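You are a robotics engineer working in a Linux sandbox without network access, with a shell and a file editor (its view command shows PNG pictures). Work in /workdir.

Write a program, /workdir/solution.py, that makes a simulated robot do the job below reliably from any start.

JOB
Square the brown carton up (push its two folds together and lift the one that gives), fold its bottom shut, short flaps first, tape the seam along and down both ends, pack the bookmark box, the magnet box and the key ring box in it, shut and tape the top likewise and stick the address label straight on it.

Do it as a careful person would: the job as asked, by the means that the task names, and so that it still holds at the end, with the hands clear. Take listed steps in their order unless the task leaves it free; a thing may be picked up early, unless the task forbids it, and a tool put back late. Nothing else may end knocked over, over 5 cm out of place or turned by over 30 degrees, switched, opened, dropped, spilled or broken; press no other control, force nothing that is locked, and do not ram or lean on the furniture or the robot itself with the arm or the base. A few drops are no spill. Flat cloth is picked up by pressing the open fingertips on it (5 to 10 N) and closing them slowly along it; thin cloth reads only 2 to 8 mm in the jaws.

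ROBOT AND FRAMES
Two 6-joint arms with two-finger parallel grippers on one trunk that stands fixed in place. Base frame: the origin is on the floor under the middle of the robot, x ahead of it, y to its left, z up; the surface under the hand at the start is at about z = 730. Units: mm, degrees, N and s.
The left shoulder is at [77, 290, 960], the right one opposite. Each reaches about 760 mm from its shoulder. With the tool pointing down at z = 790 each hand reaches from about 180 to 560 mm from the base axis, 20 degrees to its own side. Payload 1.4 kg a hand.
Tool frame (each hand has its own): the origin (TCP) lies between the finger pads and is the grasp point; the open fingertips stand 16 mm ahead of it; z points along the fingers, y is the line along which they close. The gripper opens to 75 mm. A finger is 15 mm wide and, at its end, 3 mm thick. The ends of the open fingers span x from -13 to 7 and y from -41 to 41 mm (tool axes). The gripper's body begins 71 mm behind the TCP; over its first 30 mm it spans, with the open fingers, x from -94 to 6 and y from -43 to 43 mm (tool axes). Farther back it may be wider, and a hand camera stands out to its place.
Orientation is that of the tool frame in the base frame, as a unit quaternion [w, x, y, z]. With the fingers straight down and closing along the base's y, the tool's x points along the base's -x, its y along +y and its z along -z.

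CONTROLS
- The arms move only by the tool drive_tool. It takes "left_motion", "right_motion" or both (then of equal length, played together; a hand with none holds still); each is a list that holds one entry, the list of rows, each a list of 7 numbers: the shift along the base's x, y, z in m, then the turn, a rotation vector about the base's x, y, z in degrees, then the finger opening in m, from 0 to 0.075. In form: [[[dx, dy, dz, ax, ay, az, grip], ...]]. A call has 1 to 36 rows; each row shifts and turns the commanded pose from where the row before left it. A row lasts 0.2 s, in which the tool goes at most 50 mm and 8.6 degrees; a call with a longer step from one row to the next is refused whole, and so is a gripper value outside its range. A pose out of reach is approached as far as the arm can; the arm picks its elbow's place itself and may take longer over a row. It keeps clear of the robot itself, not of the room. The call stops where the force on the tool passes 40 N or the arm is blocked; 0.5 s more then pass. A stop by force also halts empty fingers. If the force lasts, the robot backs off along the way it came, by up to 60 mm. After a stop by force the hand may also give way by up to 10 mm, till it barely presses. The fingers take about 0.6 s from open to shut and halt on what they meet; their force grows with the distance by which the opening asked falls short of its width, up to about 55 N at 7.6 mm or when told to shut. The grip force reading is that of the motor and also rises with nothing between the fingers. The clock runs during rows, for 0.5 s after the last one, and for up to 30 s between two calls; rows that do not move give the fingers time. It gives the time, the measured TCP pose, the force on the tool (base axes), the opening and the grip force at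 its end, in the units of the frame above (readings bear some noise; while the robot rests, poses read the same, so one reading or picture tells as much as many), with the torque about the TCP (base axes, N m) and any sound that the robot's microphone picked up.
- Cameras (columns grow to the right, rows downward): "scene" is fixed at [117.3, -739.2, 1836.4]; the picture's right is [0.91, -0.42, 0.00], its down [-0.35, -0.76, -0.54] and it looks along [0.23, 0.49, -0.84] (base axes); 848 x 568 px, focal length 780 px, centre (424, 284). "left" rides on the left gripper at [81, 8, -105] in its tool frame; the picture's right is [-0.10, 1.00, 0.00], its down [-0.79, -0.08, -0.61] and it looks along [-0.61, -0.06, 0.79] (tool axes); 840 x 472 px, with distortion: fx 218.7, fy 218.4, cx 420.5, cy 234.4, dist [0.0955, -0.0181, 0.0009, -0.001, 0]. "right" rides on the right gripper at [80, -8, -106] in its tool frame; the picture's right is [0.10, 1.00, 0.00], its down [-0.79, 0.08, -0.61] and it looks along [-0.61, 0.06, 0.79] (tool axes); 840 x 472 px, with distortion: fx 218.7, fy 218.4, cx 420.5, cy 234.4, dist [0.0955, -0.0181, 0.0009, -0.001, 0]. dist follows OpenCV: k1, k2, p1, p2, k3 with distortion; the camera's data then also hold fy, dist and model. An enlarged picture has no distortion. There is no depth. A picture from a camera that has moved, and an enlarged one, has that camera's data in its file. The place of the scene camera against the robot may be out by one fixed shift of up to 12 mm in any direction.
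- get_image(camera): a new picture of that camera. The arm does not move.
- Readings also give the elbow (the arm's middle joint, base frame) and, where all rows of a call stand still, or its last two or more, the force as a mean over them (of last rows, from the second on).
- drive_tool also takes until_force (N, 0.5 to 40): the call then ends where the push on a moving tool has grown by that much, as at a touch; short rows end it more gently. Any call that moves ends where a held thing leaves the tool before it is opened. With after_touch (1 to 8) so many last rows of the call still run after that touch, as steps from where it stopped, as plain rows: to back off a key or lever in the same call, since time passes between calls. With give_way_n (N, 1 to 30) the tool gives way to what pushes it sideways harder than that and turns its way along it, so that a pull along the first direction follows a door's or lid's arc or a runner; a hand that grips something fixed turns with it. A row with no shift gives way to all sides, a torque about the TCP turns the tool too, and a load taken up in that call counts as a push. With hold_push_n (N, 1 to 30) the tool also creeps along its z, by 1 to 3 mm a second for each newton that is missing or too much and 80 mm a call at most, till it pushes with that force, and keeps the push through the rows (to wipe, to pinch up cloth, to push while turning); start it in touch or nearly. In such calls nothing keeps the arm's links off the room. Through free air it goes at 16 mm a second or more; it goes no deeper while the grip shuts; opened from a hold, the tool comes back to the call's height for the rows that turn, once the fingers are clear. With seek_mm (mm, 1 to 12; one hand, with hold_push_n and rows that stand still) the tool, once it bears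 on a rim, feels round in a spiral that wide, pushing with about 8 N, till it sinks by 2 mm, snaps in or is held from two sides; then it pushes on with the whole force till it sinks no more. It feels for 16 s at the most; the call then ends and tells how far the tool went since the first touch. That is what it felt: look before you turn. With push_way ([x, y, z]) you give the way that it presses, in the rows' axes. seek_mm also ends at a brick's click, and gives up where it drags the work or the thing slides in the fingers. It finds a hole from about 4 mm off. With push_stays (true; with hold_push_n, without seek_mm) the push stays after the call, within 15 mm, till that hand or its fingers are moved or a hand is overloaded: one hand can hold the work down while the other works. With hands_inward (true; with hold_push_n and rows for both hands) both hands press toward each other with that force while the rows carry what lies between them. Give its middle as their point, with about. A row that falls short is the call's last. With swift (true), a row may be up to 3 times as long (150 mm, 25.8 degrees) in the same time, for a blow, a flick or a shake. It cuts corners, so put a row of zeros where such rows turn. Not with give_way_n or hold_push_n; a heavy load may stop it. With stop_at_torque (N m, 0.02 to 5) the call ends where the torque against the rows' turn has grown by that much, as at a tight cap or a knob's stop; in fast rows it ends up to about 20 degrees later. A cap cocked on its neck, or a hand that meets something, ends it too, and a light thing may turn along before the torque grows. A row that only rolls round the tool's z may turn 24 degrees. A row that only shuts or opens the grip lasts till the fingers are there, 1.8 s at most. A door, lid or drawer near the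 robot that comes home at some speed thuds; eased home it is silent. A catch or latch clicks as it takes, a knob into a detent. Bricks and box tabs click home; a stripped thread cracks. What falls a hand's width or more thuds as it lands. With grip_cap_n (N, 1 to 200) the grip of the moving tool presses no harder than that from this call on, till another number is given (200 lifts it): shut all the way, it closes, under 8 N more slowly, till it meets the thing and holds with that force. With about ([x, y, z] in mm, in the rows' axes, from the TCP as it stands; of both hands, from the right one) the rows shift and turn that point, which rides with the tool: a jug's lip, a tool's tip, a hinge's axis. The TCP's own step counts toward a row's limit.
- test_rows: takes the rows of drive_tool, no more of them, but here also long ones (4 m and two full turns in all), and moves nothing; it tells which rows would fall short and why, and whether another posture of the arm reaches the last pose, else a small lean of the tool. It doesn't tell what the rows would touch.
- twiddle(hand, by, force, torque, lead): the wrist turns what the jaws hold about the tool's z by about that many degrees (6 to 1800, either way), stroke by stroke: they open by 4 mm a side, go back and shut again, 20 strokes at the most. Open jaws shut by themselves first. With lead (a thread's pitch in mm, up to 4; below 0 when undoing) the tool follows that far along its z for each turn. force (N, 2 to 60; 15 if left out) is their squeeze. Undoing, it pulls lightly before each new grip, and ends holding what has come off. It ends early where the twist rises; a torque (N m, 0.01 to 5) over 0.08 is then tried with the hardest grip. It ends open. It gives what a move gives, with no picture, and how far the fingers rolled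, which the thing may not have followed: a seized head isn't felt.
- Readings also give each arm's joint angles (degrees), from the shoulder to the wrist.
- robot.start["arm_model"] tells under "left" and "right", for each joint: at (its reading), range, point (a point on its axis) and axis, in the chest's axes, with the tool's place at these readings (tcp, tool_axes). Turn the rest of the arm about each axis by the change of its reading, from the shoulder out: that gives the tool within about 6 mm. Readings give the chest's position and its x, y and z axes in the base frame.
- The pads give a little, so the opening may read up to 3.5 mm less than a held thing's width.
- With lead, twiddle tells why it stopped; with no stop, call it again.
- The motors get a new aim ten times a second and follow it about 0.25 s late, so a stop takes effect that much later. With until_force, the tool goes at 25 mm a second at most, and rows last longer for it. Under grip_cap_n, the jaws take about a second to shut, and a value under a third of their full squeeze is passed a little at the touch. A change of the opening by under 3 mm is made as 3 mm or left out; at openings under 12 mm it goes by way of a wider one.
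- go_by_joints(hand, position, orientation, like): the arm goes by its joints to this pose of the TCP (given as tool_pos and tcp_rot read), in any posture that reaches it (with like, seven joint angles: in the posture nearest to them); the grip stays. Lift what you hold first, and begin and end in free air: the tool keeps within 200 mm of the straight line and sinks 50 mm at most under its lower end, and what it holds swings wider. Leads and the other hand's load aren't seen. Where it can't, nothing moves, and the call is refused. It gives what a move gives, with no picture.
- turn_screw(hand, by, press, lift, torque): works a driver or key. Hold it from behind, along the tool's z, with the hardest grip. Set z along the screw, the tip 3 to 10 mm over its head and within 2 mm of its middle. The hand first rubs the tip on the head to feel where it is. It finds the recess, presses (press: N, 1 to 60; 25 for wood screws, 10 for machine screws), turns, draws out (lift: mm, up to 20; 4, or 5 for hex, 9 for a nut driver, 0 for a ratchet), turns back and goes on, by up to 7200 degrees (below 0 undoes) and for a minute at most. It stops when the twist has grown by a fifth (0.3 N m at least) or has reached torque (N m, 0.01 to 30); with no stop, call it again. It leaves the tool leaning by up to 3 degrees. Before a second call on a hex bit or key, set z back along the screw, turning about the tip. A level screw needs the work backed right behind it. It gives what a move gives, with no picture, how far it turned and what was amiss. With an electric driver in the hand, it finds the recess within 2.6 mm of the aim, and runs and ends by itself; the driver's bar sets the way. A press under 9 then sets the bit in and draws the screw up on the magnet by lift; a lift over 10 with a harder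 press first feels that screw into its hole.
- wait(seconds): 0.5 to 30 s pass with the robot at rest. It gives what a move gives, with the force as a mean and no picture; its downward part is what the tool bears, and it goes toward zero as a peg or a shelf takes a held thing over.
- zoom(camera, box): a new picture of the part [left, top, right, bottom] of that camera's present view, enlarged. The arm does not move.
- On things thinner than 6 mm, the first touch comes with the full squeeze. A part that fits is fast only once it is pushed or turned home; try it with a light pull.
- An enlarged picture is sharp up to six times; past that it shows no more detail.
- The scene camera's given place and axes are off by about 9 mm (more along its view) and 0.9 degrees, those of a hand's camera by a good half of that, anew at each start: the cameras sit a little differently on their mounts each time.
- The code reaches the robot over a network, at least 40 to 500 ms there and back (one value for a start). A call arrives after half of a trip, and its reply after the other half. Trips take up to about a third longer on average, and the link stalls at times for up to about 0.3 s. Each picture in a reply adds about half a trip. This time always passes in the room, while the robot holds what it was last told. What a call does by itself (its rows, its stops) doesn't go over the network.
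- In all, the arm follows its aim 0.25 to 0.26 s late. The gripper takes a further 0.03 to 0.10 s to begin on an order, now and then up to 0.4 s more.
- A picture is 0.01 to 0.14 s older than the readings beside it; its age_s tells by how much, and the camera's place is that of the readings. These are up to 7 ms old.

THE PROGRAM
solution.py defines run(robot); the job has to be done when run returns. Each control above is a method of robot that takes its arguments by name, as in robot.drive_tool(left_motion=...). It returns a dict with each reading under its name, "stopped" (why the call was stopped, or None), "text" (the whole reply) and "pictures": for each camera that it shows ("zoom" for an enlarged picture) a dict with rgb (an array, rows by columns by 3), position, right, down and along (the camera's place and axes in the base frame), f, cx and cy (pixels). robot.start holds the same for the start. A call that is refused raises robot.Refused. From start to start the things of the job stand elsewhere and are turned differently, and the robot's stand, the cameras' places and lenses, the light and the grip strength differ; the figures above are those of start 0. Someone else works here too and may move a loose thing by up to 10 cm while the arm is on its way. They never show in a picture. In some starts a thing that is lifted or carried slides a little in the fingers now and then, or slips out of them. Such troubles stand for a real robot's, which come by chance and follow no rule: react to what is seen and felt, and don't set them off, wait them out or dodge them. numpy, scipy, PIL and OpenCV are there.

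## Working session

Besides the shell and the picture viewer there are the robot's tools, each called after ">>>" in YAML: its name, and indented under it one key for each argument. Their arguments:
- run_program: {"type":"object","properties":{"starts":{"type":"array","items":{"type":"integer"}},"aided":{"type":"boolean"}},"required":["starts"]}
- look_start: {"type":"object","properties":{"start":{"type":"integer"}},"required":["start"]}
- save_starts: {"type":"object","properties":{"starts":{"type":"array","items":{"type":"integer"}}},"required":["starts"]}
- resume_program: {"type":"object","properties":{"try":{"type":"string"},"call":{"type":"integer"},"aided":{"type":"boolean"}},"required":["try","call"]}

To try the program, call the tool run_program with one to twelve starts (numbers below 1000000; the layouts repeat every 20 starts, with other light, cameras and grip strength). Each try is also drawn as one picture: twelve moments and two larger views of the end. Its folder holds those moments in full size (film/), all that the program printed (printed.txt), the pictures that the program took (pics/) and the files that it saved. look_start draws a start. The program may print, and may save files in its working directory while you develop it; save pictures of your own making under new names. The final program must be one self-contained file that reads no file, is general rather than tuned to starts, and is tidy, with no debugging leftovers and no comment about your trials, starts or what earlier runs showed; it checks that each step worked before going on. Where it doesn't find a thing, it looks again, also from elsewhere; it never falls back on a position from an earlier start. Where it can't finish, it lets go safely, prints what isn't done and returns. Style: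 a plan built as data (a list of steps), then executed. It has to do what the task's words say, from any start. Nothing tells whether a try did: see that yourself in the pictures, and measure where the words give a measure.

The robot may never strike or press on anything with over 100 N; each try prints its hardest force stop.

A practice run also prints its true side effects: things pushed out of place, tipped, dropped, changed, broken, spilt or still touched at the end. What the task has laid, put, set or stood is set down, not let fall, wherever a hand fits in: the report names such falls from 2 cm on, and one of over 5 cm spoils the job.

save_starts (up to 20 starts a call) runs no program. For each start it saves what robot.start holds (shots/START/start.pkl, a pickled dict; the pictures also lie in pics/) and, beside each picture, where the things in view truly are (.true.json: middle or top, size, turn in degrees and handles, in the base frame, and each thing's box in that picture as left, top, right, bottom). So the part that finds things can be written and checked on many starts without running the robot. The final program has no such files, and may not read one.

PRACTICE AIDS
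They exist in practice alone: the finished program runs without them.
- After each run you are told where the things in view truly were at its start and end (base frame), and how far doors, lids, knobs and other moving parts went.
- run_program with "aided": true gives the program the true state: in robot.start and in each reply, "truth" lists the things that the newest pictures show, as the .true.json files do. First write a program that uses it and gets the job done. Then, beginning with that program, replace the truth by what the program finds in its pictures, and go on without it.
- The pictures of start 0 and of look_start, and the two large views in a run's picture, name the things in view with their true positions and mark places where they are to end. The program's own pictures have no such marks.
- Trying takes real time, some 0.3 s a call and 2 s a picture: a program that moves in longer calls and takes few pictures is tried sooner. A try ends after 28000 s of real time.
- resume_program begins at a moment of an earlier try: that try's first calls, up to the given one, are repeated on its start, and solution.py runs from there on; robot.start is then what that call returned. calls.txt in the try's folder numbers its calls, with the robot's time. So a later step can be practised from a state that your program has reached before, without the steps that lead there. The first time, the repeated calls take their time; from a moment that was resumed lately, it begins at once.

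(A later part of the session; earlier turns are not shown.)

>>> resume_program:
  try: "053_start7"
  call: 213
  aided: true

```text
start 7: the program ran to its end; ended at 339 s after 25 calls; force stops 0; side effects: order label is still touched; picture: runs/068_start7/film.png
truly, at the start (base frame, mm): brown carton middle [443.0, -89.0, 732.0], turned -87.0 degrees; bookmark box middle [459.0, 279.0, 742.0], turned 51.0 degrees; brown carton inside top [399.0, -92.0, 813.0], turned -87.0 degrees; magnet box middle [523.0, 127.0, 746.0], turned 24.0 degrees; key ring box middle [373.0, 126.0, 744.0], turned -145.0 degrees; address label middle [695.0, 114.0, 805.0], turned -94.0 degrees; brown carton left bottom flap middle [354.0, -64.0, 738.0], turned to 0.0 degrees (shut 90.0, open 0.0); brown carton front bottom flap middle [352.0, -94.0, 732.0], turned to 0.0 degrees (shut 90.0, open 0.0); brown carton left wall middle [441.0, -59.0, 738.0], turned to 2.0 degrees (shut 90.0, open 0.0); brown carton back bottom flap middle [361.0, -254.0, 741.0], turned to 0.0 degrees (shut 90.0, open 0.0); brown carton right bottom flap middle [367.0, -284.0, 735.0], turned to -0.0 degrees (shut 90.0, open 0.0); brown carton back wall middle [452.0, -249.0, 741.0], turned to 178.0 degrees (shut 90.0, open 0.0); brown carton left top flap middle [529.0, -54.0, 738.0], turned to 0.0 degrees (shut 90.0, open 0.0); brown carton front top flap middle [534.0, -84.0, 732.0], turned to 0.0 degrees (shut 90.0, open 0.0); brown carton right wall middle [454.0, -279.0, 735.0], turned to 2.0 degrees (shut 90.0, open 0.0); chipboard gift tag middle [170.0, 690.0, 761.0], turned 6.0 degrees
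truly, at the end (base frame, mm): brown carton middle [349.0, -154.0, 861.0], turned -47.0 degrees; bookmark box middle [459.0, 279.0, 742.0], turned 51.0 degrees; brown carton inside top [409.0, -98.0, 906.0], turned -47.0 degrees; magnet box middle [523.0, 127.0, 746.0], turned 24.0 degrees; key ring box middle [373.0, 126.0, 744.0], turned -145.0 degrees; address label middle [549.0, 126.0, 823.0], turned -96.0 degrees; brown carton back wall middle [470.0, -43.0, 861.0], turned to 90.9 degrees (shut 90.0, open 0.0); brown carton back top flap middle [469.0, -44.0, 770.0], turned to 1.8 degrees (shut 90.0, open 0.0); brown carton back bottom flap middle [440.0, -71.0, 912.0], turned to 90.3 degrees (shut 90.0, open 0.0); brown carton left wall middle [333.0, -17.0, 861.0], turned to 89.1 degrees (shut 90.0, open 0.0); label feeder middle [720.0, 112.0, 767.0], turned -94.0 degrees; brown carton left bottom flap middle [360.0, -47.0, 908.0], turned to 90.0 degrees (shut 90.0, open 0.0); brown carton left top flap middle [333.0, -17.0, 774.0], turned to -0.0 degrees (shut 90.0, open 0.0); brown carton right bottom flap middle [459.0, -150.0, 908.0], turned to 90.0 degrees (shut 90.0, open 0.0); brown carton front bottom flap middle [379.0, -126.0, 912.0], turned to 90.2 degrees (shut 90.0, open 0.0); brown carton right wall middle [486.0, -180.0, 861.0], turned to 89.1 degrees (shut 90.0, open 0.0)
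truly, parts that move: brown carton left bottom flap turns from 90 (shut) to 0 (open) degrees: 0 at the start, 0 to 90 on the way, 90 at the end; brown carton front bottom flap turns from 90 (shut) to 0 (open) degrees: 0 at the start, 0 to 90.2 on the way, 90.2 at the end; brown carton left wall turns from 90 (shut) to 0 (open) degrees: 2 at the start, 2 to 89.1 on the way, 89.1 at the end; brown carton back bottom flap turns from 90 (shut) to 0 (open) degrees: 0 at the start, 0 to 90.3 on the way, 90.3 at the end; brown carton right bottom flap turns from 90 (shut) to 0 (open) degrees: -0 at the start, -0 to 90 on the way, 90 at the end; brown carton back wall turns from 90 (shut) to 0 (open) degrees: 178 at the start, 90.9 to 178 on the way, 90.9 at the end; brown carton left top flap turns from 90 (shut) to 0 (open) degrees: 0 at the start, 0 to 0 on the way, -0 at the end; brown carton front top flap turns from 90 (shut) to 0 (open) degrees: 0 at the start, 0 to 0.6 on the way, 0.6 at the end
```

```bash
cd /workdir/dev; ./L 190 | sed 's/ in\[.*//' ; ./Z zoom 4 .47; tail -1 ../runs/068_start7/calls.txt
```

```text
#1 start t=318 L[474.4 344.1 977.9] F[-0.8  0.2 -0.6] g0 R[ 426.  -539.5  898.7] F[-0.1 -0.6 -1. ] g60
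#12 pinch t=330 L[643.8 121.3 813.1] F[-1.7 -0.1  1.2] g0
#14 pull t=331 L[625.1 121.2 813.7] F[ 1.1  0.  -1.1] g0
{'name': 'address label', 'centre': [673, 116, 819], 'size': [76, 114, 0], 'yaw': -95, 'tilt': 28, 'foot_top_z': [802, 836]}
#17 pull t=334 L[583.3 125.3 819.9] F[ 0.7 -0.7 -1.7] g0
{'name': 'address label', 'centre': [636, 120, 813], 'size': [76, 114, 0], 'yaw': -95, 'tilt': 7, 'foot_top_z': [804, 821]}
#20 pull t=336 L[542.5 128.4 828.2] F[ 0.9 -0.9 -0.2] g0
{'name': 'address label', 'centre': [588, 124, 802], 'size': [76, 114, 0], 'yaw': -95, 'tilt': 32, 'foot_top_z': [774, 830]}
#23 pull t=338 L[503.  130.7 848.3] F[ 1.4  0.5 -0.4] g0
{'name': 'address label', 'centre': [549, 126, 823], 'size': [76, 114, 0], 'yaw': -96, 'tilt': 31, 'foot_top_z': [796, 851]}
/workdir/runs/068_start7 14 (1592, 1064)
238 338.6 s zoom
```

View /workdir/w/a.png

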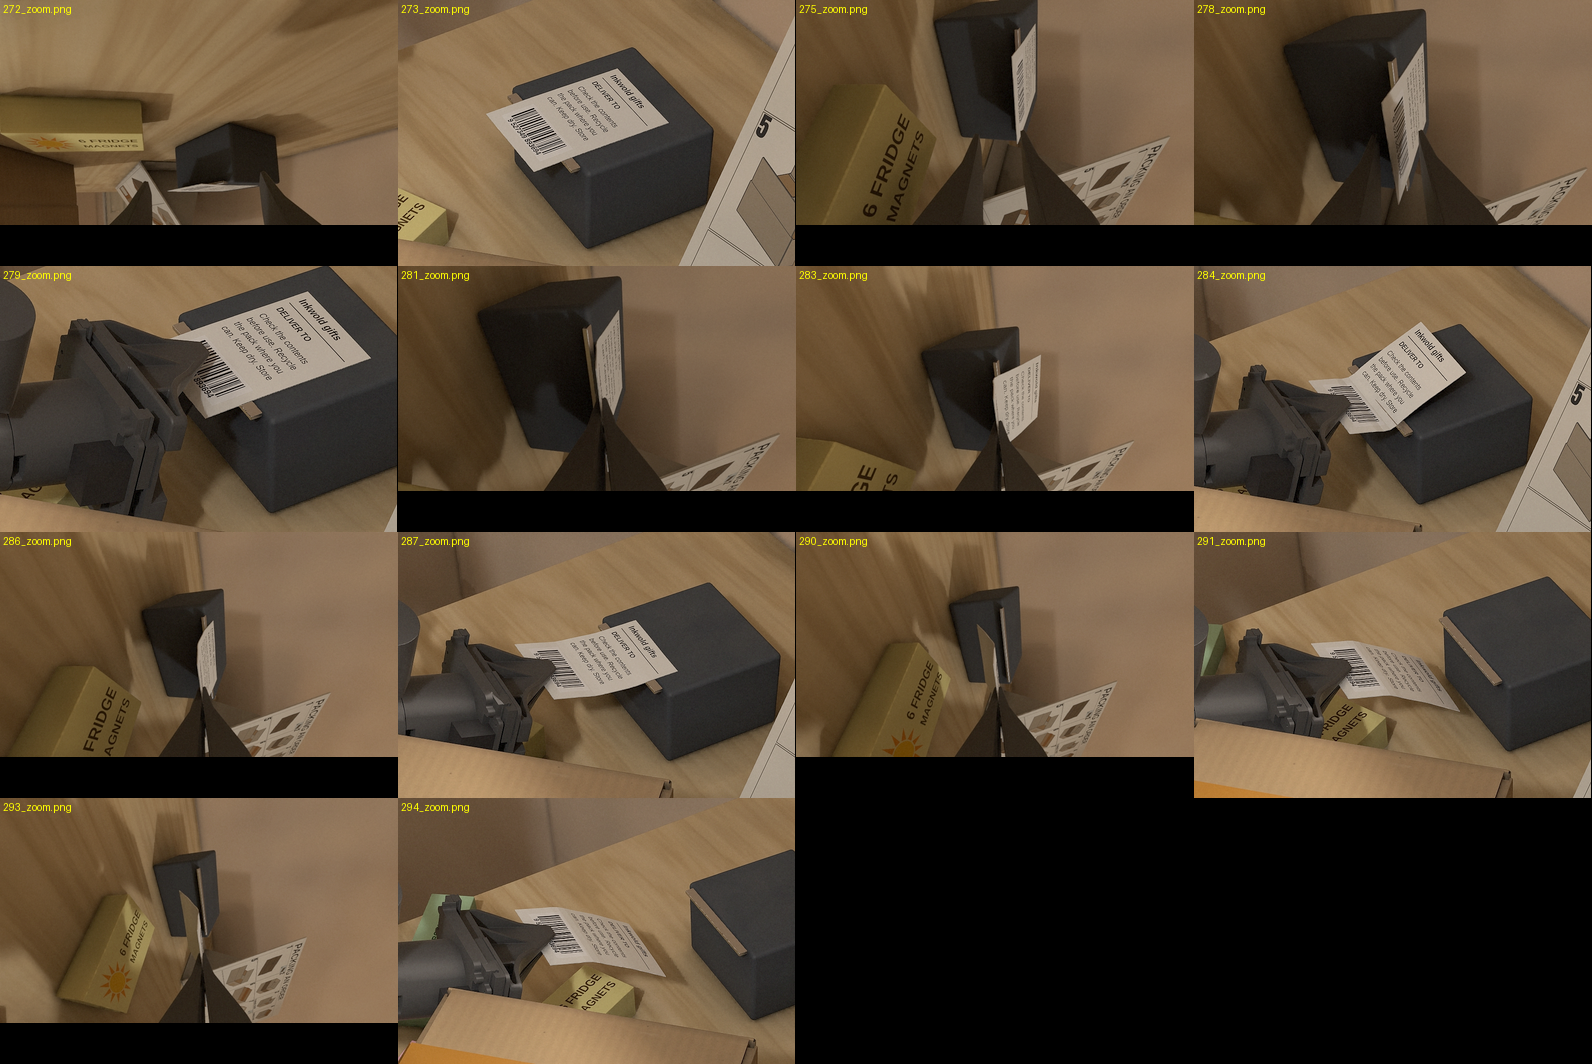

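```bash
cd /workdir/dev; cat > t33.py <<'E'
def run(robot):
    b=Bot(robot); b.g['left']=0; b.look(); b.show('start'); h='left'; C=V(409,-98,913.7); Q=Rz(43)
    R=side_tool(43-90,20,1); at=lambda u,up:C+Q@[38,u,up]-R@V(-3,0,16)
    def see(): b.zoom_at(C+Q@[38,0,10],220); print('   ',b.truth.get('address label'),Q.T@(V(*b.truth['address label']['centre'])-C))
    shift(b,h,[0,0,150]); travel(b,left=(at(28,85),R)); settle(b,h,at(28,85),R); see()
    for u,up in((28,55),(34,30),(37,8)):
        b.go({h:(at(u,up)+b.cmd[h][0]-b.pose(h)[0],)},v=6); settle(b,h,at(u,up),R,1); see()
    RR=Q@tool(30,25,-60); A=lambda u,up,F=0,w=38:dict(right=(*loaded('right',C+Q@[w,u,up]-RR@TIP,RR,[0,0,-F]),0))
    travel(b,**A(-40,60)); b.go(A(-40,12)); b.go(A(-40,0,7),v=4,tag='press'); b.go(A(-15,0,7),v=5,tag='press'); b.look('left',[160,0,680,300])
    b.go({h:(None,None,14)},lax=True); b.look('left',[160,0,680,300]); shift(b,h,Q@[0,45,0],v=5,tag='out'); b.look('left',[160,0,680,300]); shift(b,h,Q@[0,70,40])
    b.go(A(55,0,7),v=8,tag='wipe'); shift(b,'right',[0,0,60]); travel(b,right=PARK['right']); see()
E
./mk c1.py c3.py c4.py c5.py c6.py c7.py c8.py c9.py c10.py c11.py t33.py; ./dry 068 -1
```

```text
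dry ok
```

>>> resume_program:
  try: "068_start7"
  call: 238
  aided: true

```text
start 7: the program ran to its end; ended at 377 s after 31 calls; force stops 0; side effects: none; picture: runs/069_start7/film.png
truly, at the start (base frame, mm): brown carton middle [443.0, -89.0, 732.0], turned -87.0 degrees; bookmark box middle [459.0, 279.0, 742.0], turned 51.0 degrees; brown carton inside top [399.0, -92.0, 813.0], turned -87.0 degrees; magnet box middle [523.0, 127.0, 746.0], turned 24.0 degrees; key ring box middle [373.0, 126.0, 744.0], turned -145.0 degrees; address label middle [695.0, 114.0, 805.0], turned -94.0 degrees; brown carton left bottom flap middle [354.0, -64.0, 738.0], turned to 0.0 degrees (shut 90.0, open 0.0); brown carton front bottom flap middle [352.0, -94.0, 732.0], turned to 0.0 degrees (shut 90.0, open 0.0); brown carton left wall middle [441.0, -59.0, 738.0], turned to 2.0 degrees (shut 90.0, open 0.0); brown carton back bottom flap middle [361.0, -254.0, 741.0], turned to 0.0 degrees (shut 90.0, open 0.0); brown carton right bottom flap middle [367.0, -284.0, 735.0], turned to -0.0 degrees (shut 90.0, open 0.0); brown carton back wall middle [452.0, -249.0, 741.0], turned to 178.0 degrees (shut 90.0, open 0.0); brown carton left top flap middle [529.0, -54.0, 738.0], turned to 0.0 degrees (shut 90.0, open 0.0); brown carton front top flap middle [534.0, -84.0, 732.0], turned to 0.0 degrees (shut 90.0, open 0.0); brown carton right wall middle [454.0, -279.0, 735.0], turned to 2.0 degrees (shut 90.0, open 0.0); chipboard gift tag middle [170.0, 690.0, 761.0], turned 6.0 degrees
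truly, at the end (base frame, mm): brown carton middle [300.0, -95.0, 861.0], turned -46.0 degrees; bookmark box middle [459.0, 279.0, 742.0], turned 51.0 degrees; brown carton inside top [359.0, -39.0, 906.0], turned -46.0 degrees; magnet box middle [523.0, 127.0, 746.0], turned 24.0 degrees; address label middle [387.0, -12.0, 915.0], turned -138.0 degrees; brown carton left bottom flap middle [311.0, 12.0, 908.0], turned to 90.0 degrees (shut 90.0, open 0.0); brown carton back bottom flap middle [391.0, -12.0, 912.0], turned to 90.3 degrees (shut 90.0, open 0.0); brown carton left wall middle [283.0, 42.0, 861.0], turned to 89.1 degrees (shut 90.0, open 0.0); brown carton front bottom flap middle [329.0, -67.0, 912.0], turned to 90.1 degrees (shut 90.0, open 0.0); brown carton back wall middle [420.0, 16.0, 861.0], turned to 90.9 degrees (shut 90.0, open 0.0); brown carton right bottom flap middle [409.0, -91.0, 908.0], turned to 90.0 degrees (shut 90.0, open 0.0); brown carton right wall middle [437.0, -121.0, 861.0], turned to 89.1 degrees (shut 90.0, open 0.0); brown carton front top flap middle [300.0, -95.0, 770.0], turned to 0.4 degrees (shut 90.0, open 0.0); brown carton right top flap middle [437.0, -120.0, 774.0], turned to 0.4 degrees (shut 90.0, open 0.0); teal tape gun middle [436.0, -497.0, 759.0], turned 44.0 degrees
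truly, parts that move: brown carton left bottom flap turns from 90 (shut) to 0 (open) degrees: 0 at the start, 0 to 90 on the way, 90 at the end; brown carton front bottom flap turns from 90 (shut) to 0 (open) degrees: 0 at the start, 0 to 90.2 on the way, 90.1 at the end; brown carton left wall turns from 90 (shut) to 0 (open) degrees: 2 at the start, 2 to 89.1 on the way, 89.1 at the end; brown carton back bottom flap turns from 90 (shut) to 0 (open) degrees: 0 at the start, 0 to 90.3 on the way, 90.3 at the end; brown carton right bottom flap turns from 90 (shut) to 0 (open) degrees: -0 at the start, -0 to 90 on the way, 90 at the end; brown carton back wall turns from 90 (shut) to 0 (open) degrees: 178 at the start, 90.9 to 178 on the way, 90.9 at the end; brown carton left top flap turns from 90 (shut) to 0 (open) degrees: 0 at the start, 0 to 0 on the way, 0 at the end; brown carton front top flap turns from 90 (shut) to 0 (open) degrees: 0 at the start, -1.1 to 0.6 on the way, 0.4 at the end
```

```bash
cd /workdir/dev; ./L 190 | sed 's/ in\[.*//' ; ./Z zoom 4 .47; tail -1 ../runs/069_start7/calls.txt
```

```text
#1 start t=339 L[502.8 130.9 848.2] F[-0.1 -0.2 -1.6] g0 R[ 173.  -541.3 1021.8] F[ 0.2 -1.2  0.2] g60
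    {'name': 'address label', 'centre': [436, -73, 973], 'size': [76, 114, 0], 'yaw': -138, 'tilt': 35, 'foot_top_z': [943, 1003]} [36.8 -0.1 59.3]
    {'name': 'address label', 'centre': [436, -73, 944], 'size': [76, 114, 0], 'yaw': -138, 'tilt': 35, 'foot_top_z': [914, 973]} [36.8 -0.1 30.3]
    {'name': 'address label', 'centre': [437, -73, 931], 'size': [76, 114, 0], 'yaw': -138, 'tilt': 19, 'foot_top_z': [914, 949]} [37.5 -0.8 17.3]
    {'name': 'address label', 'centre': [436, -72, 921], 'size': [76, 114, 0], 'yaw': -138, 'tilt': 1, 'foot_top_z': [914, 928]} [37.5  0.6  7.3]
#19 press t=360 R[ 455.7 -106.5  932.9] F[-4.4 -0.9 20.2] g0
#20 press t=362 R[ 452.6 -100.7  933.2] F[ 1.  -6.2 15.2] g0
#24 out t=366 L[373.5  -1.7 929.8] F[ 1.7 -0.7 -0.9] g14
#27 wipe t=370 R[411.4 -40.6 934.3] F[ 2.8 -3.3 12.1] g0
    {'name': 'address label', 'centre': [387, -12, 915], 'size': [76, 114, 0], 'yaw': -138, 'tilt': 0, 'foot_top_z': [913, 916]} [42.6 77.9  1.3]
/workdir/runs/069_start7 9 (1592, 798)
269 376.8 s zoom
```

View /workdir/w/a.png

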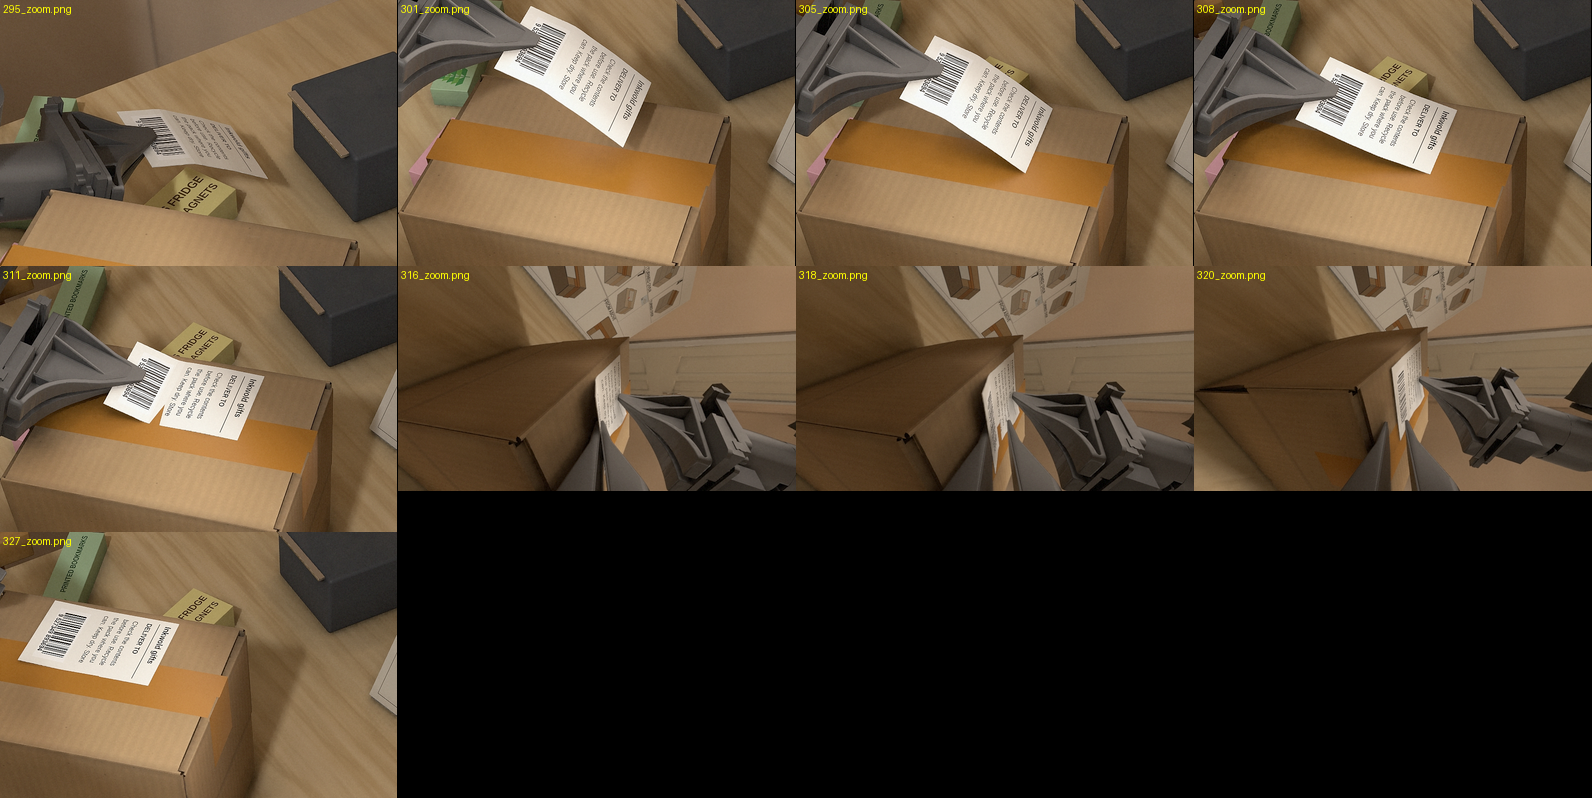

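```bash
cd /workdir/dev; cat > t34.py <<'E'
def run(robot):
    b=Bot(robot); rng=np.random.default_rng(1); obs=[box([500,0,760],np.eye(3),[400,700,32]),box([600,80,770],np.eye(3),[150,130,40]),leaflet(600)]
    travel(b,left=(V(200,520,1020),tool(55,20),75),right=(*PARK['right'],75)); b.look()
    for x in(170,400):
        for y in(70,200,330): b.look('scene',[x,y,x+300,y+201])
    D=[]
    for h in H:
        k=SIDE[h]; n=0; home=b.cmd[h]
        while n<30:
            p=V(rng.uniform(280,540),k*rng.uniform(-130,330),rng.uniform(810,960)); d=p-BASE[h]; az=np.degrees(np.arctan2(d[1],d[0]))
            R=tool(az+rng.uniform(-70,70),rng.uniform(0,65),rng.uniform(-130,130))
            if slack(h,p,R,75,obs)<8 or (R@V(-.61,0,.79))[2]>-.3: continue
            q0=ik(h,*b.cmd[h])[0]; q1=ik(h,p,R)[0]
            if min(slack(h,*fk(h,q0+(q1-q0)*t),75,obs) for t in np.linspace(.1,1,10))<8: continue
            travel(b,**{h:(p,R)}); r=robot.get_image(camera=h); n+=1
            D.append(dict(h=h,q0=q0,cmd=q1,r={k:v for k,v in b.r.items() if k!='pictures'},r2={k:v for k,v in r.items() if k!='pictures'}))
        b.go({h:(V(*b.cmd[h][0][:2],max(b.cmd[h][0][2],b.cmd[h][0][2])),)}); travel(b,**{h:(V(330,k*250,980),tool(0,25))}); travel(b,**{h:home})
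    pickle.dump(D,open('cal.pkl','wb'))
E
./mk c3.py c7.py t34.py; time ./dry 7
```

```text
dry ok
real	0m1.159s
user	0m1.156s
sys	0m0.078s
```

>>> run_program:
  starts: [7,11,15]

```text
start 7: the program ran to its end; ended at 208 s after 134 calls; force stops 0; side effects: none; picture: runs/070_start7/film.png
truly, at the start (base frame, mm): brown carton middle [443.0, -89.0, 732.0], turned -87.0 degrees; bookmark box middle [459.0, 279.0, 742.0], turned 51.0 degrees; brown carton inside top [399.0, -92.0, 813.0], turned -87.0 degrees; magnet box middle [523.0, 127.0, 746.0], turned 24.0 degrees; key ring box middle [373.0, 126.0, 744.0], turned -145.0 degrees; address label middle [695.0, 114.0, 805.0], turned -94.0 degrees; brown carton left bottom flap middle [354.0, -64.0, 738.0], turned to 0.0 degrees (shut 90.0, open 0.0); brown carton front bottom flap middle [352.0, -94.0, 732.0], turned to 0.0 degrees (shut 90.0, open 0.0); brown carton left wall middle [441.0, -59.0, 738.0], turned to 2.0 degrees (shut 90.0, open 0.0); brown carton back bottom flap middle [361.0, -254.0, 741.0], turned to 0.0 degrees (shut 90.0, open 0.0); brown carton right bottom flap middle [367.0, -284.0, 735.0], turned to -0.0 degrees (shut 90.0, open 0.0); brown carton back wall middle [452.0, -249.0, 741.0], turned to 178.0 degrees (shut 90.0, open 0.0); brown carton left top flap middle [529.0, -54.0, 738.0], turned to 0.0 degrees (shut 90.0, open 0.0); brown carton front top flap middle [534.0, -84.0, 732.0], turned to 0.0 degrees (shut 90.0, open 0.0); brown carton right wall middle [454.0, -279.0, 735.0], turned to 2.0 degrees (shut 90.0, open 0.0); chipboard gift tag middle [170.0, 690.0, 761.0], turned 6.0 degrees
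truly, at the end (base frame, mm): brown carton middle [443.0, -89.0, 732.0], turned -87.0 degrees; bookmark box middle [459.0, 279.0, 742.0], turned 51.0 degrees; brown carton inside top [399.0, -92.0, 813.0], turned -87.0 degrees; magnet box middle [523.0, 127.0, 746.0], turned 24.0 degrees; key ring box middle [373.0, 126.0, 744.0], turned -145.0 degrees; address label middle [695.0, 114.0, 805.0], turned -94.0 degrees; chipboard gift tag middle [170.0, 690.0, 761.0], turned 6.0 degrees; chipboard gift tag middle [340.0, 690.0, 761.0], turned -7.0 degrees; teal tape gun middle [439.0, -498.0, 759.0], turned 3.0 degrees; brown carton right bottom flap middle [367.0, -284.0, 735.0], turned to -0.0 degrees (shut 90.0, open 0.0); brown carton back bottom flap middle [361.0, -254.0, 741.0], turned to 0.0 degrees (shut 90.0, open 0.0); kitchen scale middle [310.0, 860.0, 769.0], turned 0.0 degrees
truly, parts that move: brown carton left bottom flap turns from 90 (shut) to 0 (open) degrees: 0 at the start, 0 to 0 on the way, 0 at the end; brown carton front bottom flap turns from 90 (shut) to 0 (open) degrees: 0 at the start, 0 to 0 on the way, 0 at the end; brown carton left wall turns from 90 (shut) to 0 (open) degrees: 2 at the start, 2 to 2 on the way, 2 at the end; brown carton back bottom flap turns from 90 (shut) to 0 (open) degrees: 0 at the start, 0 to 0 on the way, 0 at the end; brown carton right bottom flap turns from 90 (shut) to 0 (open) degrees: -0 at the start, -0 to -0 on the way, -0 at the end; brown carton back wall turns from 90 (shut) to 0 (open) degrees: 178 at the start, 178 to 178 on the way, 178 at the end; brown carton left top flap turns from 90 (shut) to 0 (open) degrees: 0 at the start, 0 to 0 on the way, 0 at the end; brown carton front top flap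 turns from 90 (shut) to 0 (open) degrees: 0 at the start, 0 to 0 on the way, 0 at the end

start 11: the program ran to its end; ended at 208 s after 134 calls; force stops 0; side effects: none; picture: runs/070_start11/film.png
truly, at the start (base frame, mm): brown carton middle [500.0, -170.0, 732.0], turned -90.0 degrees; bookmark box middle [482.0, 166.0, 742.0], turned 4.0 degrees; brown carton inside top [455.0, -170.0, 813.0], turned -90.0 degrees; magnet box middle [557.0, 7.0, 746.0], turned -1.0 degrees; key ring box middle [346.0, 85.0, 744.0], turned 92.0 degrees; address label middle [675.0, 70.0, 805.0], turned -90.0 degrees; brown carton left bottom flap middle [413.0, -140.0, 738.0], turned to 0.0 degrees (shut 90.0, open 0.0); chipboard gift tag middle [220.0, 590.0, 761.0], turned 6.0 degrees; brown carton front bottom flap middle [409.0, -170.0, 732.0], turned to 0.0 degrees (shut 90.0, open 0.0); chipboard gift tag middle [390.0, 590.0, 761.0], turned -7.0 degrees; brown carton back bottom flap middle [409.0, -330.0, 741.0], turned to 0.0 degrees (shut 90.0, open 0.0); brown carton left wall middle [500.0, -140.0, 738.0], turned to 2.0 degrees (shut 90.0, open 0.0); brown carton right bottom flap middle [413.0, -360.0, 735.0], turned to -0.0 degrees (shut 90.0, open 0.0); kitchen scale tare button middle [415.0, 674.0, 779.0], slid to -0.0 (shut 0.0, open 2.0); brown carton back wall middle [500.0, -330.0, 741.0], turned to 178.0 degrees (shut 90.0, open 0.0); brown carton right wall middle [500.0, -360.0, 735.0], turned to 2.0 degrees (shut 90.0, open 0.0)
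truly, at the end (base frame, mm): brown carton middle [500.0, -170.0, 732.0], turned -90.0 degrees; bookmark box middle [482.0, 166.0, 742.0], turned 4.0 degrees; magnet box middle [557.0, 7.0, 746.0], turned -1.0 degrees; key ring box middle [346.0, 85.0, 744.0], turned 92.0 degrees; address label middle [675.0, 70.0, 805.0], turned -90.0 degrees; brown carton right bottom flap middle [413.0, -360.0, 735.0], turned to -0.0 degrees (shut 90.0, open 0.0); brown carton back bottom flap middle [409.0, -330.0, 741.0], turned to 0.0 degrees (shut 90.0, open 0.0)
truly, parts that move: brown carton left bottom flap turns from 90 (shut) to 0 (open) degrees: 0 at the start, 0 to 0 on the way, 0 at the end; brown carton front bottom flap turns from 90 (shut) to 0 (open) degrees: 0 at the start, 0 to 0 on the way, 0 at the end; brown carton back bottom flap turns from 90 (shut) to 0 (open) degrees: 0 at the start, 0 to 0 on the way, 0 at the end; brown carton left wall turns from 90 (shut) to 0 (open) degrees: 2 at the start, 2 to 2 on the way, 2 at the end; brown carton right bottom flap turns from 90 (shut) to 0 (open) degrees: -0 at the start, -0 to -0 on the way, -0 at the end; kitchen scale tare button slides from 0 (shut) to 2 (open) mm: -0 at the start, -0 to -0 on the way, -0 at the end; brown carton back wall turns from 90 (shut) to 0 (open) degrees: 178 at the start, 178 to 178 on the way, 178 at the end; brown carton right wall turns from 90 (shut) to 0 (open) degrees: 2 at the start, 2 to 2 on the way, 2 at the end

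start 15: the program ran to its end; ended at 239 s after 134 calls; force stops 0; side effects: none; picture: runs/070_start15/film.png
truly, at the start (base frame, mm): brown carton middle [500.0, -220.0, 732.0], turned -90.0 degrees; bookmark box middle [479.0, 127.0, 742.0], turned 170.0 degrees; brown carton inside top [455.0, -220.0, 813.0], turned -90.0 degrees; magnet box middle [533.0, -39.0, 746.0], turned -101.0 degrees; key ring box middle [432.0, 20.0, 744.0], turned 178.0 degrees; address label middle [675.0, 20.0, 805.0], turned -90.0 degrees; chipboard gift tag middle [390.0, 540.0, 761.0], turned -7.0 degrees; kitchen scale tare button middle [415.0, 624.0, 779.0], slid to -0.0 (shut 0.0, open 2.0); chipboard gift tag middle [220.0, 540.0, 761.0], turned 6.0 degrees; kitchen scale middle [360.0, 710.0, 769.0], turned 0.0 degrees; brown carton left bottom flap middle [413.0, -190.0, 738.0], turned to 0.0 degrees (shut 90.0, open 0.0); brown carton front bottom flap middle [409.0, -220.0, 732.0], turned to 0.0 degrees (shut 90.0, open 0.0); brown carton left wall middle [500.0, -190.0, 738.0], turned to 2.0 degrees (shut 90.0, open 0.0); brown carton back bottom flap middle [409.0, -380.0, 741.0], turned to 0.0 degrees (shut 90.0, open 0.0); brown carton right bottom flap middle [413.0, -410.0, 735.0], turned to -0.0 degrees (shut 90.0, open 0.0); brown carton back wall middle [500.0, -380.0, 741.0], turned to 178.0 degrees (shut 90.0, open 0.0)
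truly, at the end (base frame, mm): brown carton middle [500.0, -220.0, 732.0], turned -90.0 degrees; bookmark box middle [479.0, 127.0, 742.0], turned 170.0 degrees; brown carton inside top [455.0, -220.0, 813.0], turned -90.0 degrees; magnet box middle [533.0, -39.0, 746.0], turned -101.0 degrees; key ring box middle [432.0, 20.0, 744.0], turned 178.0 degrees; address label middle [675.0, 20.0, 805.0], turned -90.0 degrees; brown carton right bottom flap middle [413.0, -410.0, 735.0], turned to -0.0 degrees (shut 90.0, open 0.0); brown carton back bottom flap middle [409.0, -380.0, 741.0], turned to 0.0 degrees (shut 90.0, open 0.0); brown carton right wall middle [500.0, -410.0, 735.0], turned to 2.0 degrees (shut 90.0, open 0.0)
truly, parts that move: kitchen scale tare button slides from 0 (shut) to 2 (open) mm: -0 at the start, -0 to -0 on the way, -0 at the end; brown carton left bottom flap turns from 90 (shut) to 0 (open) degrees: 0 at the start, 0 to 0 on the way, 0 at the end; brown carton front bottom flap turns from 90 (shut) to 0 (open) degrees: 0 at the start, 0 to 0 on the way, 0 at the end; brown carton left wall turns from 90 (shut) to 0 (open) degrees: 2 at the start, 2 to 2 on the way, 2 at the end; brown carton back bottom flap turns from 90 (shut) to 0 (open) degrees: 0 at the start, 0 to 0 on the way, 0 at the end; brown carton right bottom flap turns from 90 (shut) to 0 (open) degrees: -0 at the start, -0 to -0 on the way, -0 at the end; brown carton back wall turns from 90 (shut) to 0 (open) degrees: 178 at the start, 178 to 178 on the way, 178 at the end; brown carton right wall turns from 90 (shut) to 0 (open) degrees: 2 at the start, 2 to 2 on the way, 2 at the end
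```

```bash
cd /workdir/dev; ls ../runs/070_start7/pics | head -24; cat ../runs/070_start7/pics/*_zoom.json | head -c 700; echo; cat $(ls ../runs/070_start7/pics/*_left.json | sed -n 3p); python3 - <<'E'
import pickle
D=pickle.load(open('/workdir/runs/070_start7/cal.pkl','rb')); print(D[1]['r2']); print(D[1]['r'])
E
python3 - <<'E'
from PIL import Image
import glob
ims=[]
for s in(7,11,15):
    r=f'/workdir/runs/070_start{s}/pics/'
    ims+=[sorted(glob.glob(r+'*scene.png'))[-1],sorted(glob.glob(r+'*left.png'))[2],sorted(glob.glob(r+'*right.png'))[5]]
im=Image.new('RGB',(1800,1200))
for i,f in enumerate(ims):
    a=Image.open(f); a=a.resize((600,int(a.height*600/a.width))); im.paste(a,(i%3*600,i//3*400))
im.save('/workdir/w/a.png')
E
```

```text
000_left.json
000_left.png
000_right.json
000_right.png
000_scene.json
000_scene.png
002_scene.json
002_scene.png
003_zoom.json
003_zoom.png
004_zoom.json
004_zoom.png
005_zoom.json
005_zoom.png
006_zoom.json
006_zoom.png
007_zoom.json
007_zoom.png
008_zoom.json
008_zoom.png
010_left.json
010_left.png
013_left.json
013_left.png
{"position": [195.3, -636.9, 1519.0], "right": [0.8462, -0.5329, 0.0], "down": [-0.4152, -0.6593, -0.6269], "along": [0.3341, 0.5305, -0.7791], "f": 2205.0, "cx": 717.9, "cy": 604.7, "age_s": 0.045}{"position": [195.3, -636.9, 1519.0], "right": [0.8462, -0.5329, 0.0], "down": [-0.4152, -0.6593, -0.6269], "along": [0.3341, 0.5305, -0.7791], "f": 2205.0, "cx": 717.9, "cy": 237.4, "age_s": 0.038}{"position": [195.3, -636.9, 1519.0], "right": [0.8462, -0.5329, 0.0], "down": [-0.4152, -0.6593, -0.6269], "along": [0.3341, 0.5305, -0.7791], "f": 2205.0, "cx": 717.9, "cy": -130.0, "age_s": 0.033}{"position": [195.3, -636.9, 1519.0], "right": [0.8462, -0.5329, 0.0], "down": [-0.4152, -0.6593, -0.6269
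{"position": [271.7, 236.7, 947.7], "right": [-0.0154, 0.9987, -0.0479], "down": [0.6925, 0.0452, 0.72], "along": [0.7212, -0.0222, -0.6923], "f": 218.7, "cx": 420.5, "cy": 234.4, "fy": 218.4, "dist": [0.0955, -0.0181, 0.0009, -0.001, 0], "model": "radial", "age_s": 0.022}{'stopped': None, 'text': 'taken', 'taken': ''}
{'stopped': None, 'text': "time_s: 10.7\nleft_tool_pos: [366.0, 233.8, 854.3]\nleft_tcp_rot: [0.072, -0.059, 0.995, -0.028]\nleft_contact_force: [-1.6, 0.5, -0.8]\nleft_torque: [0.02, 0.03, -0.03]\nleft_finger_gap: 75.0\nleft_finger_force: 0.1\nleft_joint angles: [9.3, 16.3, 0.0, 114.8, 40.3, 88.7, 16.2]\nleft_elbow: [152.9, 285.1, 1213.1]\nright_tool_pos: [169.4, -539.2, 1020.8]\nright_tcp_rot: [0.146, 0.529, 0.831, -0.093]\nright_contact_force: [-0.6, 0.9, -0.8]\nright_torque: [-0.01, 0.01, -0.03]\nright_finger_gap: 75.0\nright_finger_force: 0.2\nright_joint angles: [-65.5, -10.1, 0.0, 104.3, 65.9, 89.8, -0.4]\nright_elbow: [49.1, -276.0, 1219.8]\nleft joints allow a turn about the tool's z of: [140.0, -100.0]\nchest position: [0.1, -0.0, 959.9]\nchest axes: [[1.0, 0.0, 0.0], [0.0, 1.0, 0.0], [0.0, 0.0, 1.0]]", 'time_s': 10.7, 'left_tool_pos': [366.0, 233.8, 854.3], 'left_tcp_rot': [0.072, -0.059, 0.995, -0.028], 'left_contact_force': [-1.6, 0.5, -0.8], 'left_torque': [0.02, 0.03, -0.03], 'left_finger_gap': 75.0, 'left_finger_force': 0.1, 'left_joint angles': [9.3, 16.3, 0.0, 114.8, 40.3, 88.7, 16.2], 'left_elbow': [152.9, 285.1, 1213.1], 'right_tool_pos': [169.4, -539.2, 1020.8], 'right_tcp_rot': [0.146, 0.529, 0.831, -0.093], 'right_contact_force': [-0.6, 0.9, -0.8], 'right_torque': [-0.01, 0.01, -0.03], 'right_finger_gap': 75.0, 'right_finger_force': 0.2, 'right_joint angles': [-65.5, -10.1, 0.0, 104.3, 65.9, 89.8, -0.4], 'right_elbow': [49.1, -276.0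, 1219.8], "left joints allow a turn about the tool's z of": [140.0, -100.0], 'chest position': [0.1, -0.0, 959.9], 'chest axes': [[1.0, 0.0, 0.0], [0.0, 1.0, 0.0], [0.0, 0.0, 1.0]]}
```

View /workdir/w/a.png

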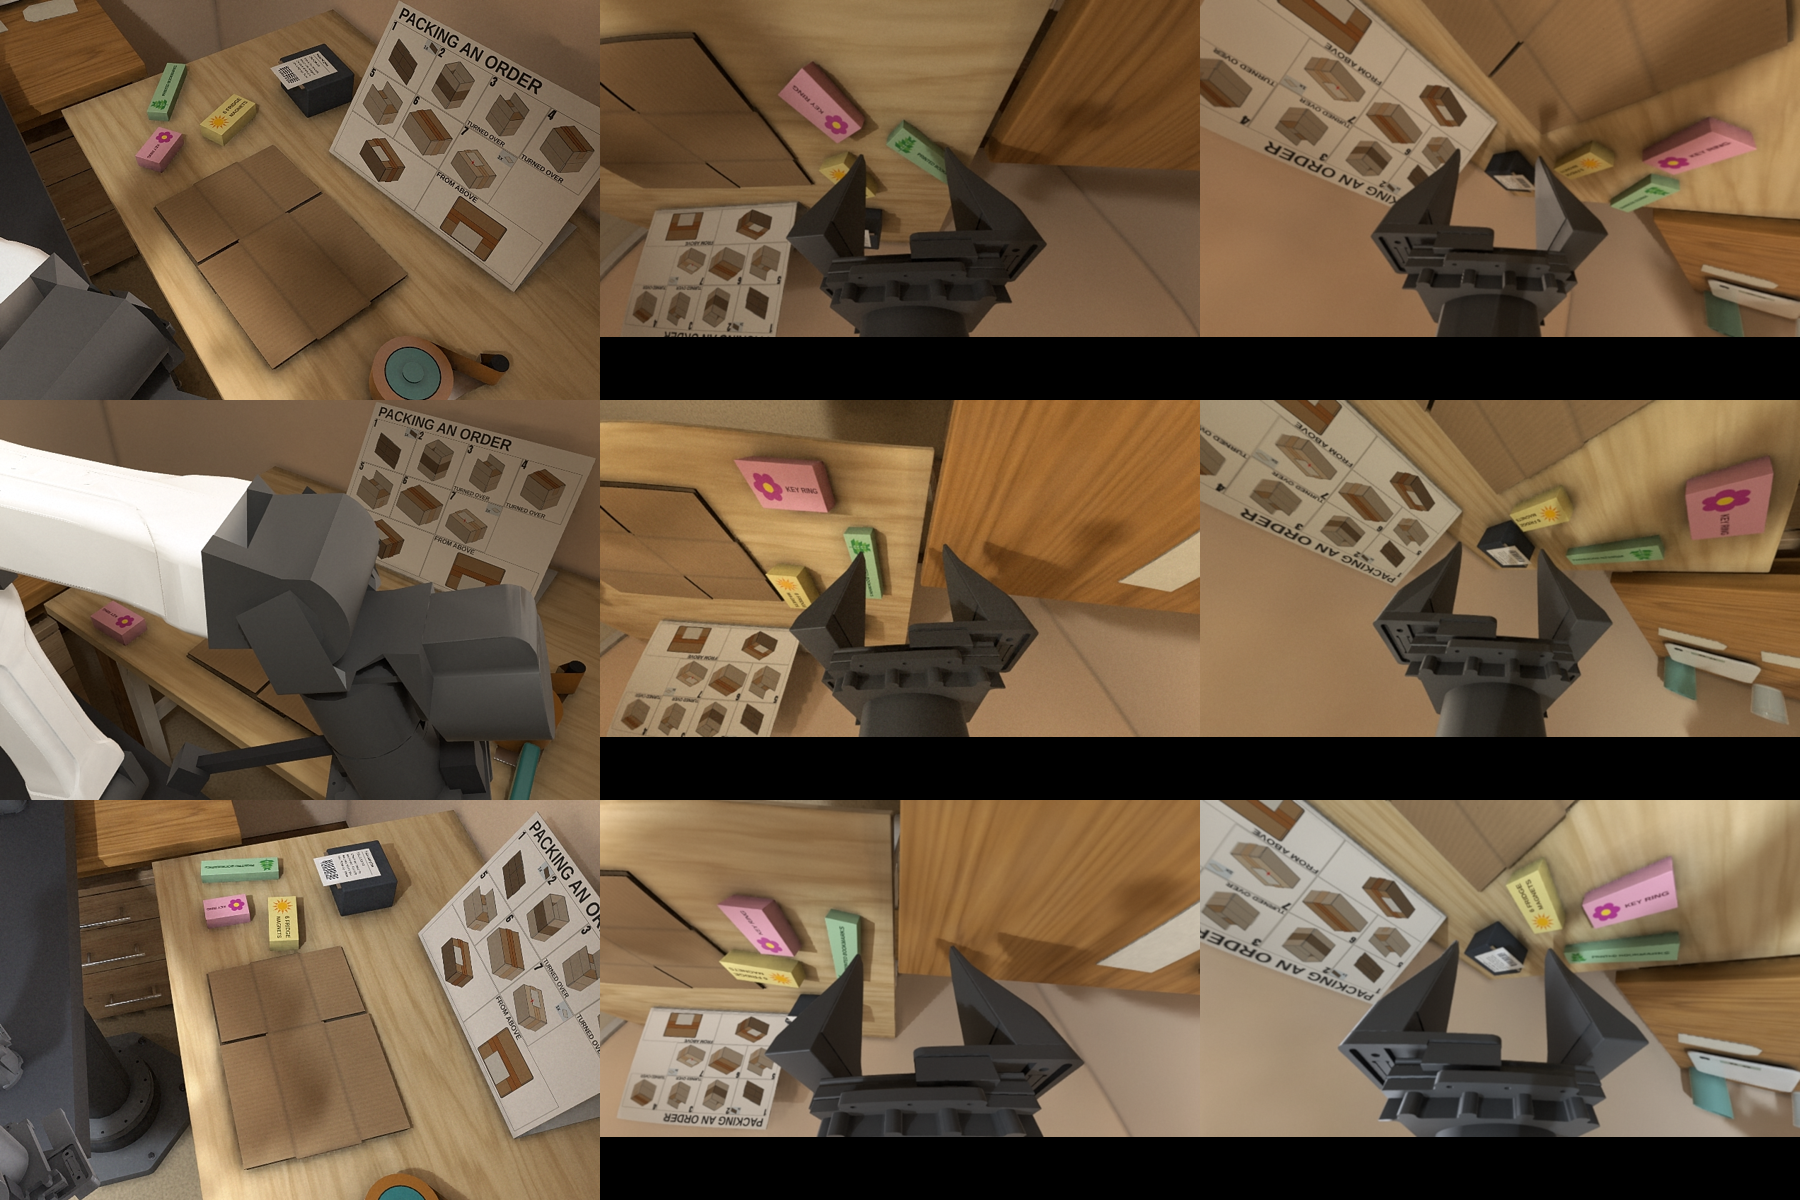

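```bash
cd /workdir/dev; cat u.py; python3 - <<'E'
from lay import *
for s in range(20):
    S=start(s); c=S['pictures']['scene']; l=S['pictures']['left']; r=S['pictures']['right']
    t=(730-c['position'][2])/c['along'][2]
    o=[]
    for h in('left','right'):
        k=S['pictures'][h]; R=quat2R(S[h+'_tcp_rot']); o+=[R.T@(k['position']-S[h+'_tool_pos']),np.round(100*R.T@k['along'])]
    print(s,c['position'],(c['position']+t*c['along'])[:2],c['f'],c['rgb'].shape[:2],'dist' in c,'|',l['f'],l['rgb'].shape[:2],np.round(100*np.array(l.get('dist',[0]))[:2]),l.get('model'),*o)
print(S.keys()); print(S['arm_model']['left'])
E
```

```text
from kin import *
import json,cv2,glob,os
exec(open('/workdir/dev/cam.py').read())
def pic(f):
    c=json.load(open(f.replace('.png','.json'))); c={k:(np.array(v) if isinstance(v,list) else v) for k,v in c.items()}
    c['rgb']=cv2.imread(f)[...,::-1].copy(); return c
def ray(c,u,v):
    return unit(np.array(c['along'])+np.array(c['right'])*(u-c['cx'])/c['f']+np.array(c['down'])*(v-c['cy'])/c.get('fy',c['f']))
def atz(c,u,v,z):
    d=ray(c,u,v); return c['position']+d*(z-c['position'][2])/d[2]
def save(im,n='a'): cv2.imwrite(f'/workdir/w/{n}.png',np.ascontiguousarray(im[...,::-1]))
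0 [ 117.3 -739.2 1836.4] [417.2 -94.3] 780.3 (568, 848) False | 218.7 (472, 840) [10. -2.] radial [  81.2    7.9 -105.2] [-61.  -6.  79.] [  78.5   -7.4 -106. ] [-61.   6.  79.]
1 [ 147.  -746.6 1424.5] [ 306.5 -129.6] 743.8 (568, 848) False | 218.7 (472, 840) [10. -2.] radial [  79.6    7.6 -106.3] [-61.  -6.  79.] [  78.2   -7.2 -105.9] [-61.   6.  79.]
2 [ 238.8 -819.5 1452.6] [552.9 -79.2] 780.3 (568, 848) False | 218.7 (472, 840) [10. -2.] radial [  79.6    7.9 -106. ] [-61.  -6.  79.] [  78.3   -7.4 -106. ] [-61.   6.  79.]
3 [  38.7 -630.7 1534.9] [ 487.4 -247.6] 780.3 (568, 848) False | 218.7 (472, 840) [10. -2.] radial [  80.     7.8 -106.1] [-61.  -6.  79.] [  78.5   -7.5 -105.9] [-61.   6.  79.]
4 [ -49.9 -789.8 1423.9] [ 482.6 -252. ] 780.3 (568, 848) False | 218.7 (472, 840) [10. -2.] radial [  79.4    7.9 -106.1] [-61.  -6.  79.] [  78.2   -7.4 -106.1] [-61.   6.  79.]
5 [  25.7 -842.4 1390.2] [ 326.3 -177.9] 780.3 (568, 848) False | 218.7 (472, 840) [10. -2.] radial [  79.5    8.1 -106.6] [-61.  -6.  79.] [  78.4   -7.  -106.2] [-61.   6.  79.]
6 [ 131.2  289.1 1776.3] [ 292.2 -162.2] 677.7 (568, 848) False | 218.7 (472, 840) [10. -2.] radial [  79.3    7.6 -106.3] [-61.  -6.  79.] [  78.1   -7.3 -106. ] [-61.   6.  79.]
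7 [ 195.3 -636.9 1519. ] [533.6 -99.7] 780.3 (568, 848) False | 218.7 (472, 840) [10. -2.] radial [  79.7    7.7 -106.2] [-61.  -6.  79.] [  78.5   -7.3 -106. ] [-61.   6.  79.]
8 [ 178.8 -890.2 1703.4] [420.1 -34.9] 780.3 (568, 848) False | 218.7 (472, 840) [10. -2.] radial [  79.5    7.6 -106.2] [-61.  -6.  79.] [  78.8   -7.4 -106.1] [-61.   6.  79.]
9 [   8.3 -739.  1403. ] [ 467.9 -192.6] 780.3 (568, 848) False | 218.7 (472, 840) [10. -2.] radial [  79.5    7.9 -105.9] [-61.  -6.  79.] [  78.3   -7.1 -106.4] [-61.   6.  79.]
10 [  80.3 -645.  1485.7] [ 494.3 -117.1] 780.3 (568, 848) False | 218.7 (472, 840) [10. -2.] radial [  79.3    7.9 -106.2] [-61.  -6.  79.] [  78.6   -7.1 -106.1] [-61.   6.  79.]
11 [ -19.4 -626.9 1418.1] [ 626.7 -131.4] 780.3 (568, 848) False | 218.7 (472, 840) [10. -2.] radial [  79.4    7.8 -106.1] [-61.  -6.  79.] [  78.4   -7.3 -106.1] [-61.   6.  79.]
12 [ 130.2 -776.6 1406.5] [ 535.9 -174.9] 762.4 (568, 848) False | 218.7 (472, 840) [10. -2.] radial [  79.7    8.2 -106.3] [-61.  -6.  79.] [  78.3   -7.2 -105.8] [-61.   6.  79.]
13 [ 152.2  562.1 1627.5] [385.8 -10.4] 547.2 (568, 848) False | 218.7 (472, 840) [10. -2.] radial [  79.8    8.2 -106.1] [-61.  -6.  79.] [  78.3   -7.8 -106.5] [-61.   6.  79.]
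14 [  98.2  439.3 1713.8] [ 448.7 -240.1] 726.5 (568, 848) False | 218.7 (472, 840) [10. -2.] radial [  79.7    7.7 -106.2] [-61.  -6.  79.] [  78.4   -7.5 -105.9] [-61.   6.  79.]
15 [ 398.6 -729.1 1581.9] [ 527.1 -208.3] 780.3 (568, 848) False | 218.7 (472, 840) [10. -2.] radial [  79.2    8.3 -106.2] [-61.  -6.  79.] [  78.5   -7.  -105.9] [-61.   6.  79.]
16 [  -68.9 -1023.4  1630.2] [ 439.4 -156.8] 780.3 (568, 848) False | 218.7 (472, 840) [10. -2.] radial [  79.7    8.  -106.3] [-61.  -6.  79.] [  78.3   -7.1 -105.9] [-61.   6.  79.]
17 [  73.6 -766.2 1303. ] [ 542.  -131.5] 780.3 (568, 848) False | 218.7 (472, 840) [10. -2.] radial [  79.8    7.7 -106.3] [-61.  -6.  79.] [  78.9   -7.3 -105.4] [-61.   6.  79.]
18 [-176.1  470.1 1475.5] [ 525.5 -150.3] 754.1 (568, 848) False | 218.7 (472, 840) [10. -2.] radial [  79.6    7.9 -106. ] [-61.  -6.  79.] [  78.5   -7.  -106.1] [-61.   6.  79.]
19 [ 322.1 -614.5 1497.2] [536.6 -79.1] 780.3 (568, 848) False | 218.7 (472, 840) [10. -2.] radial [  79.4    7.9 -106.1] [-61.  -6.  79.] [  78.2   -7.1 -106.2] [-61.   6.  79.]
dict_keys(['stopped', 'text', 'time_s', 'left_tool_pos', 'left_tcp_rot', 'left_contact_force', 'left_torque', 'left_finger_gap', 'left_finger_force', 'left_joint angles', 'left_elbow', 'right_tool_pos', 'right_tcp_rot', 'right_contact_force', 'right_torque', 'right_finger_gap', 'right_finger_force', 'right_joint angles', 'right_elbow', 'chest position', 'chest axes', 'pictures', 'arm_model'])
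{'at': [26.78, 9.12, 0.0, 85.07, 85.8, 90.21, 26.49], 'range': [[-148.0, 173.0], [-88.0, 118.0], [0.0, 0.0], [2.0, 175.0], [-88.0, 88.0], [2.0, 178.0], [-118.0, 118.0]], 'point': [[60.0, 300.0, -40.9], [77.8, 291.0, 0.0], [77.8, 291.0, 0.0], [115.2, 272.1, 260.7], [337.3, 160.0, 302.6], [372.5, 142.2, 228.6], [337.3, 160.1, 193.3]], 'axis': [[0.0, 0.0, -1.0], [0.4506, 0.8927, 0.0], [0.0, 0.0, 0.0], [0.4506, 0.8927, 0.0], [0.4506, 0.8927, 0.0], [0.8927, -0.4506, 0.0001], [-0.0017, -0.0031, 1.0]], 'slides': [False, False, False, False, False, False, False], 'tcp': [293.6, 160.8, 62.2], 'tool_axes': [[-1.0, 0.005, -0.0017], [0.005, 1.0, 0.0032], [0.0017, 0.0031, -1.0]]}
```

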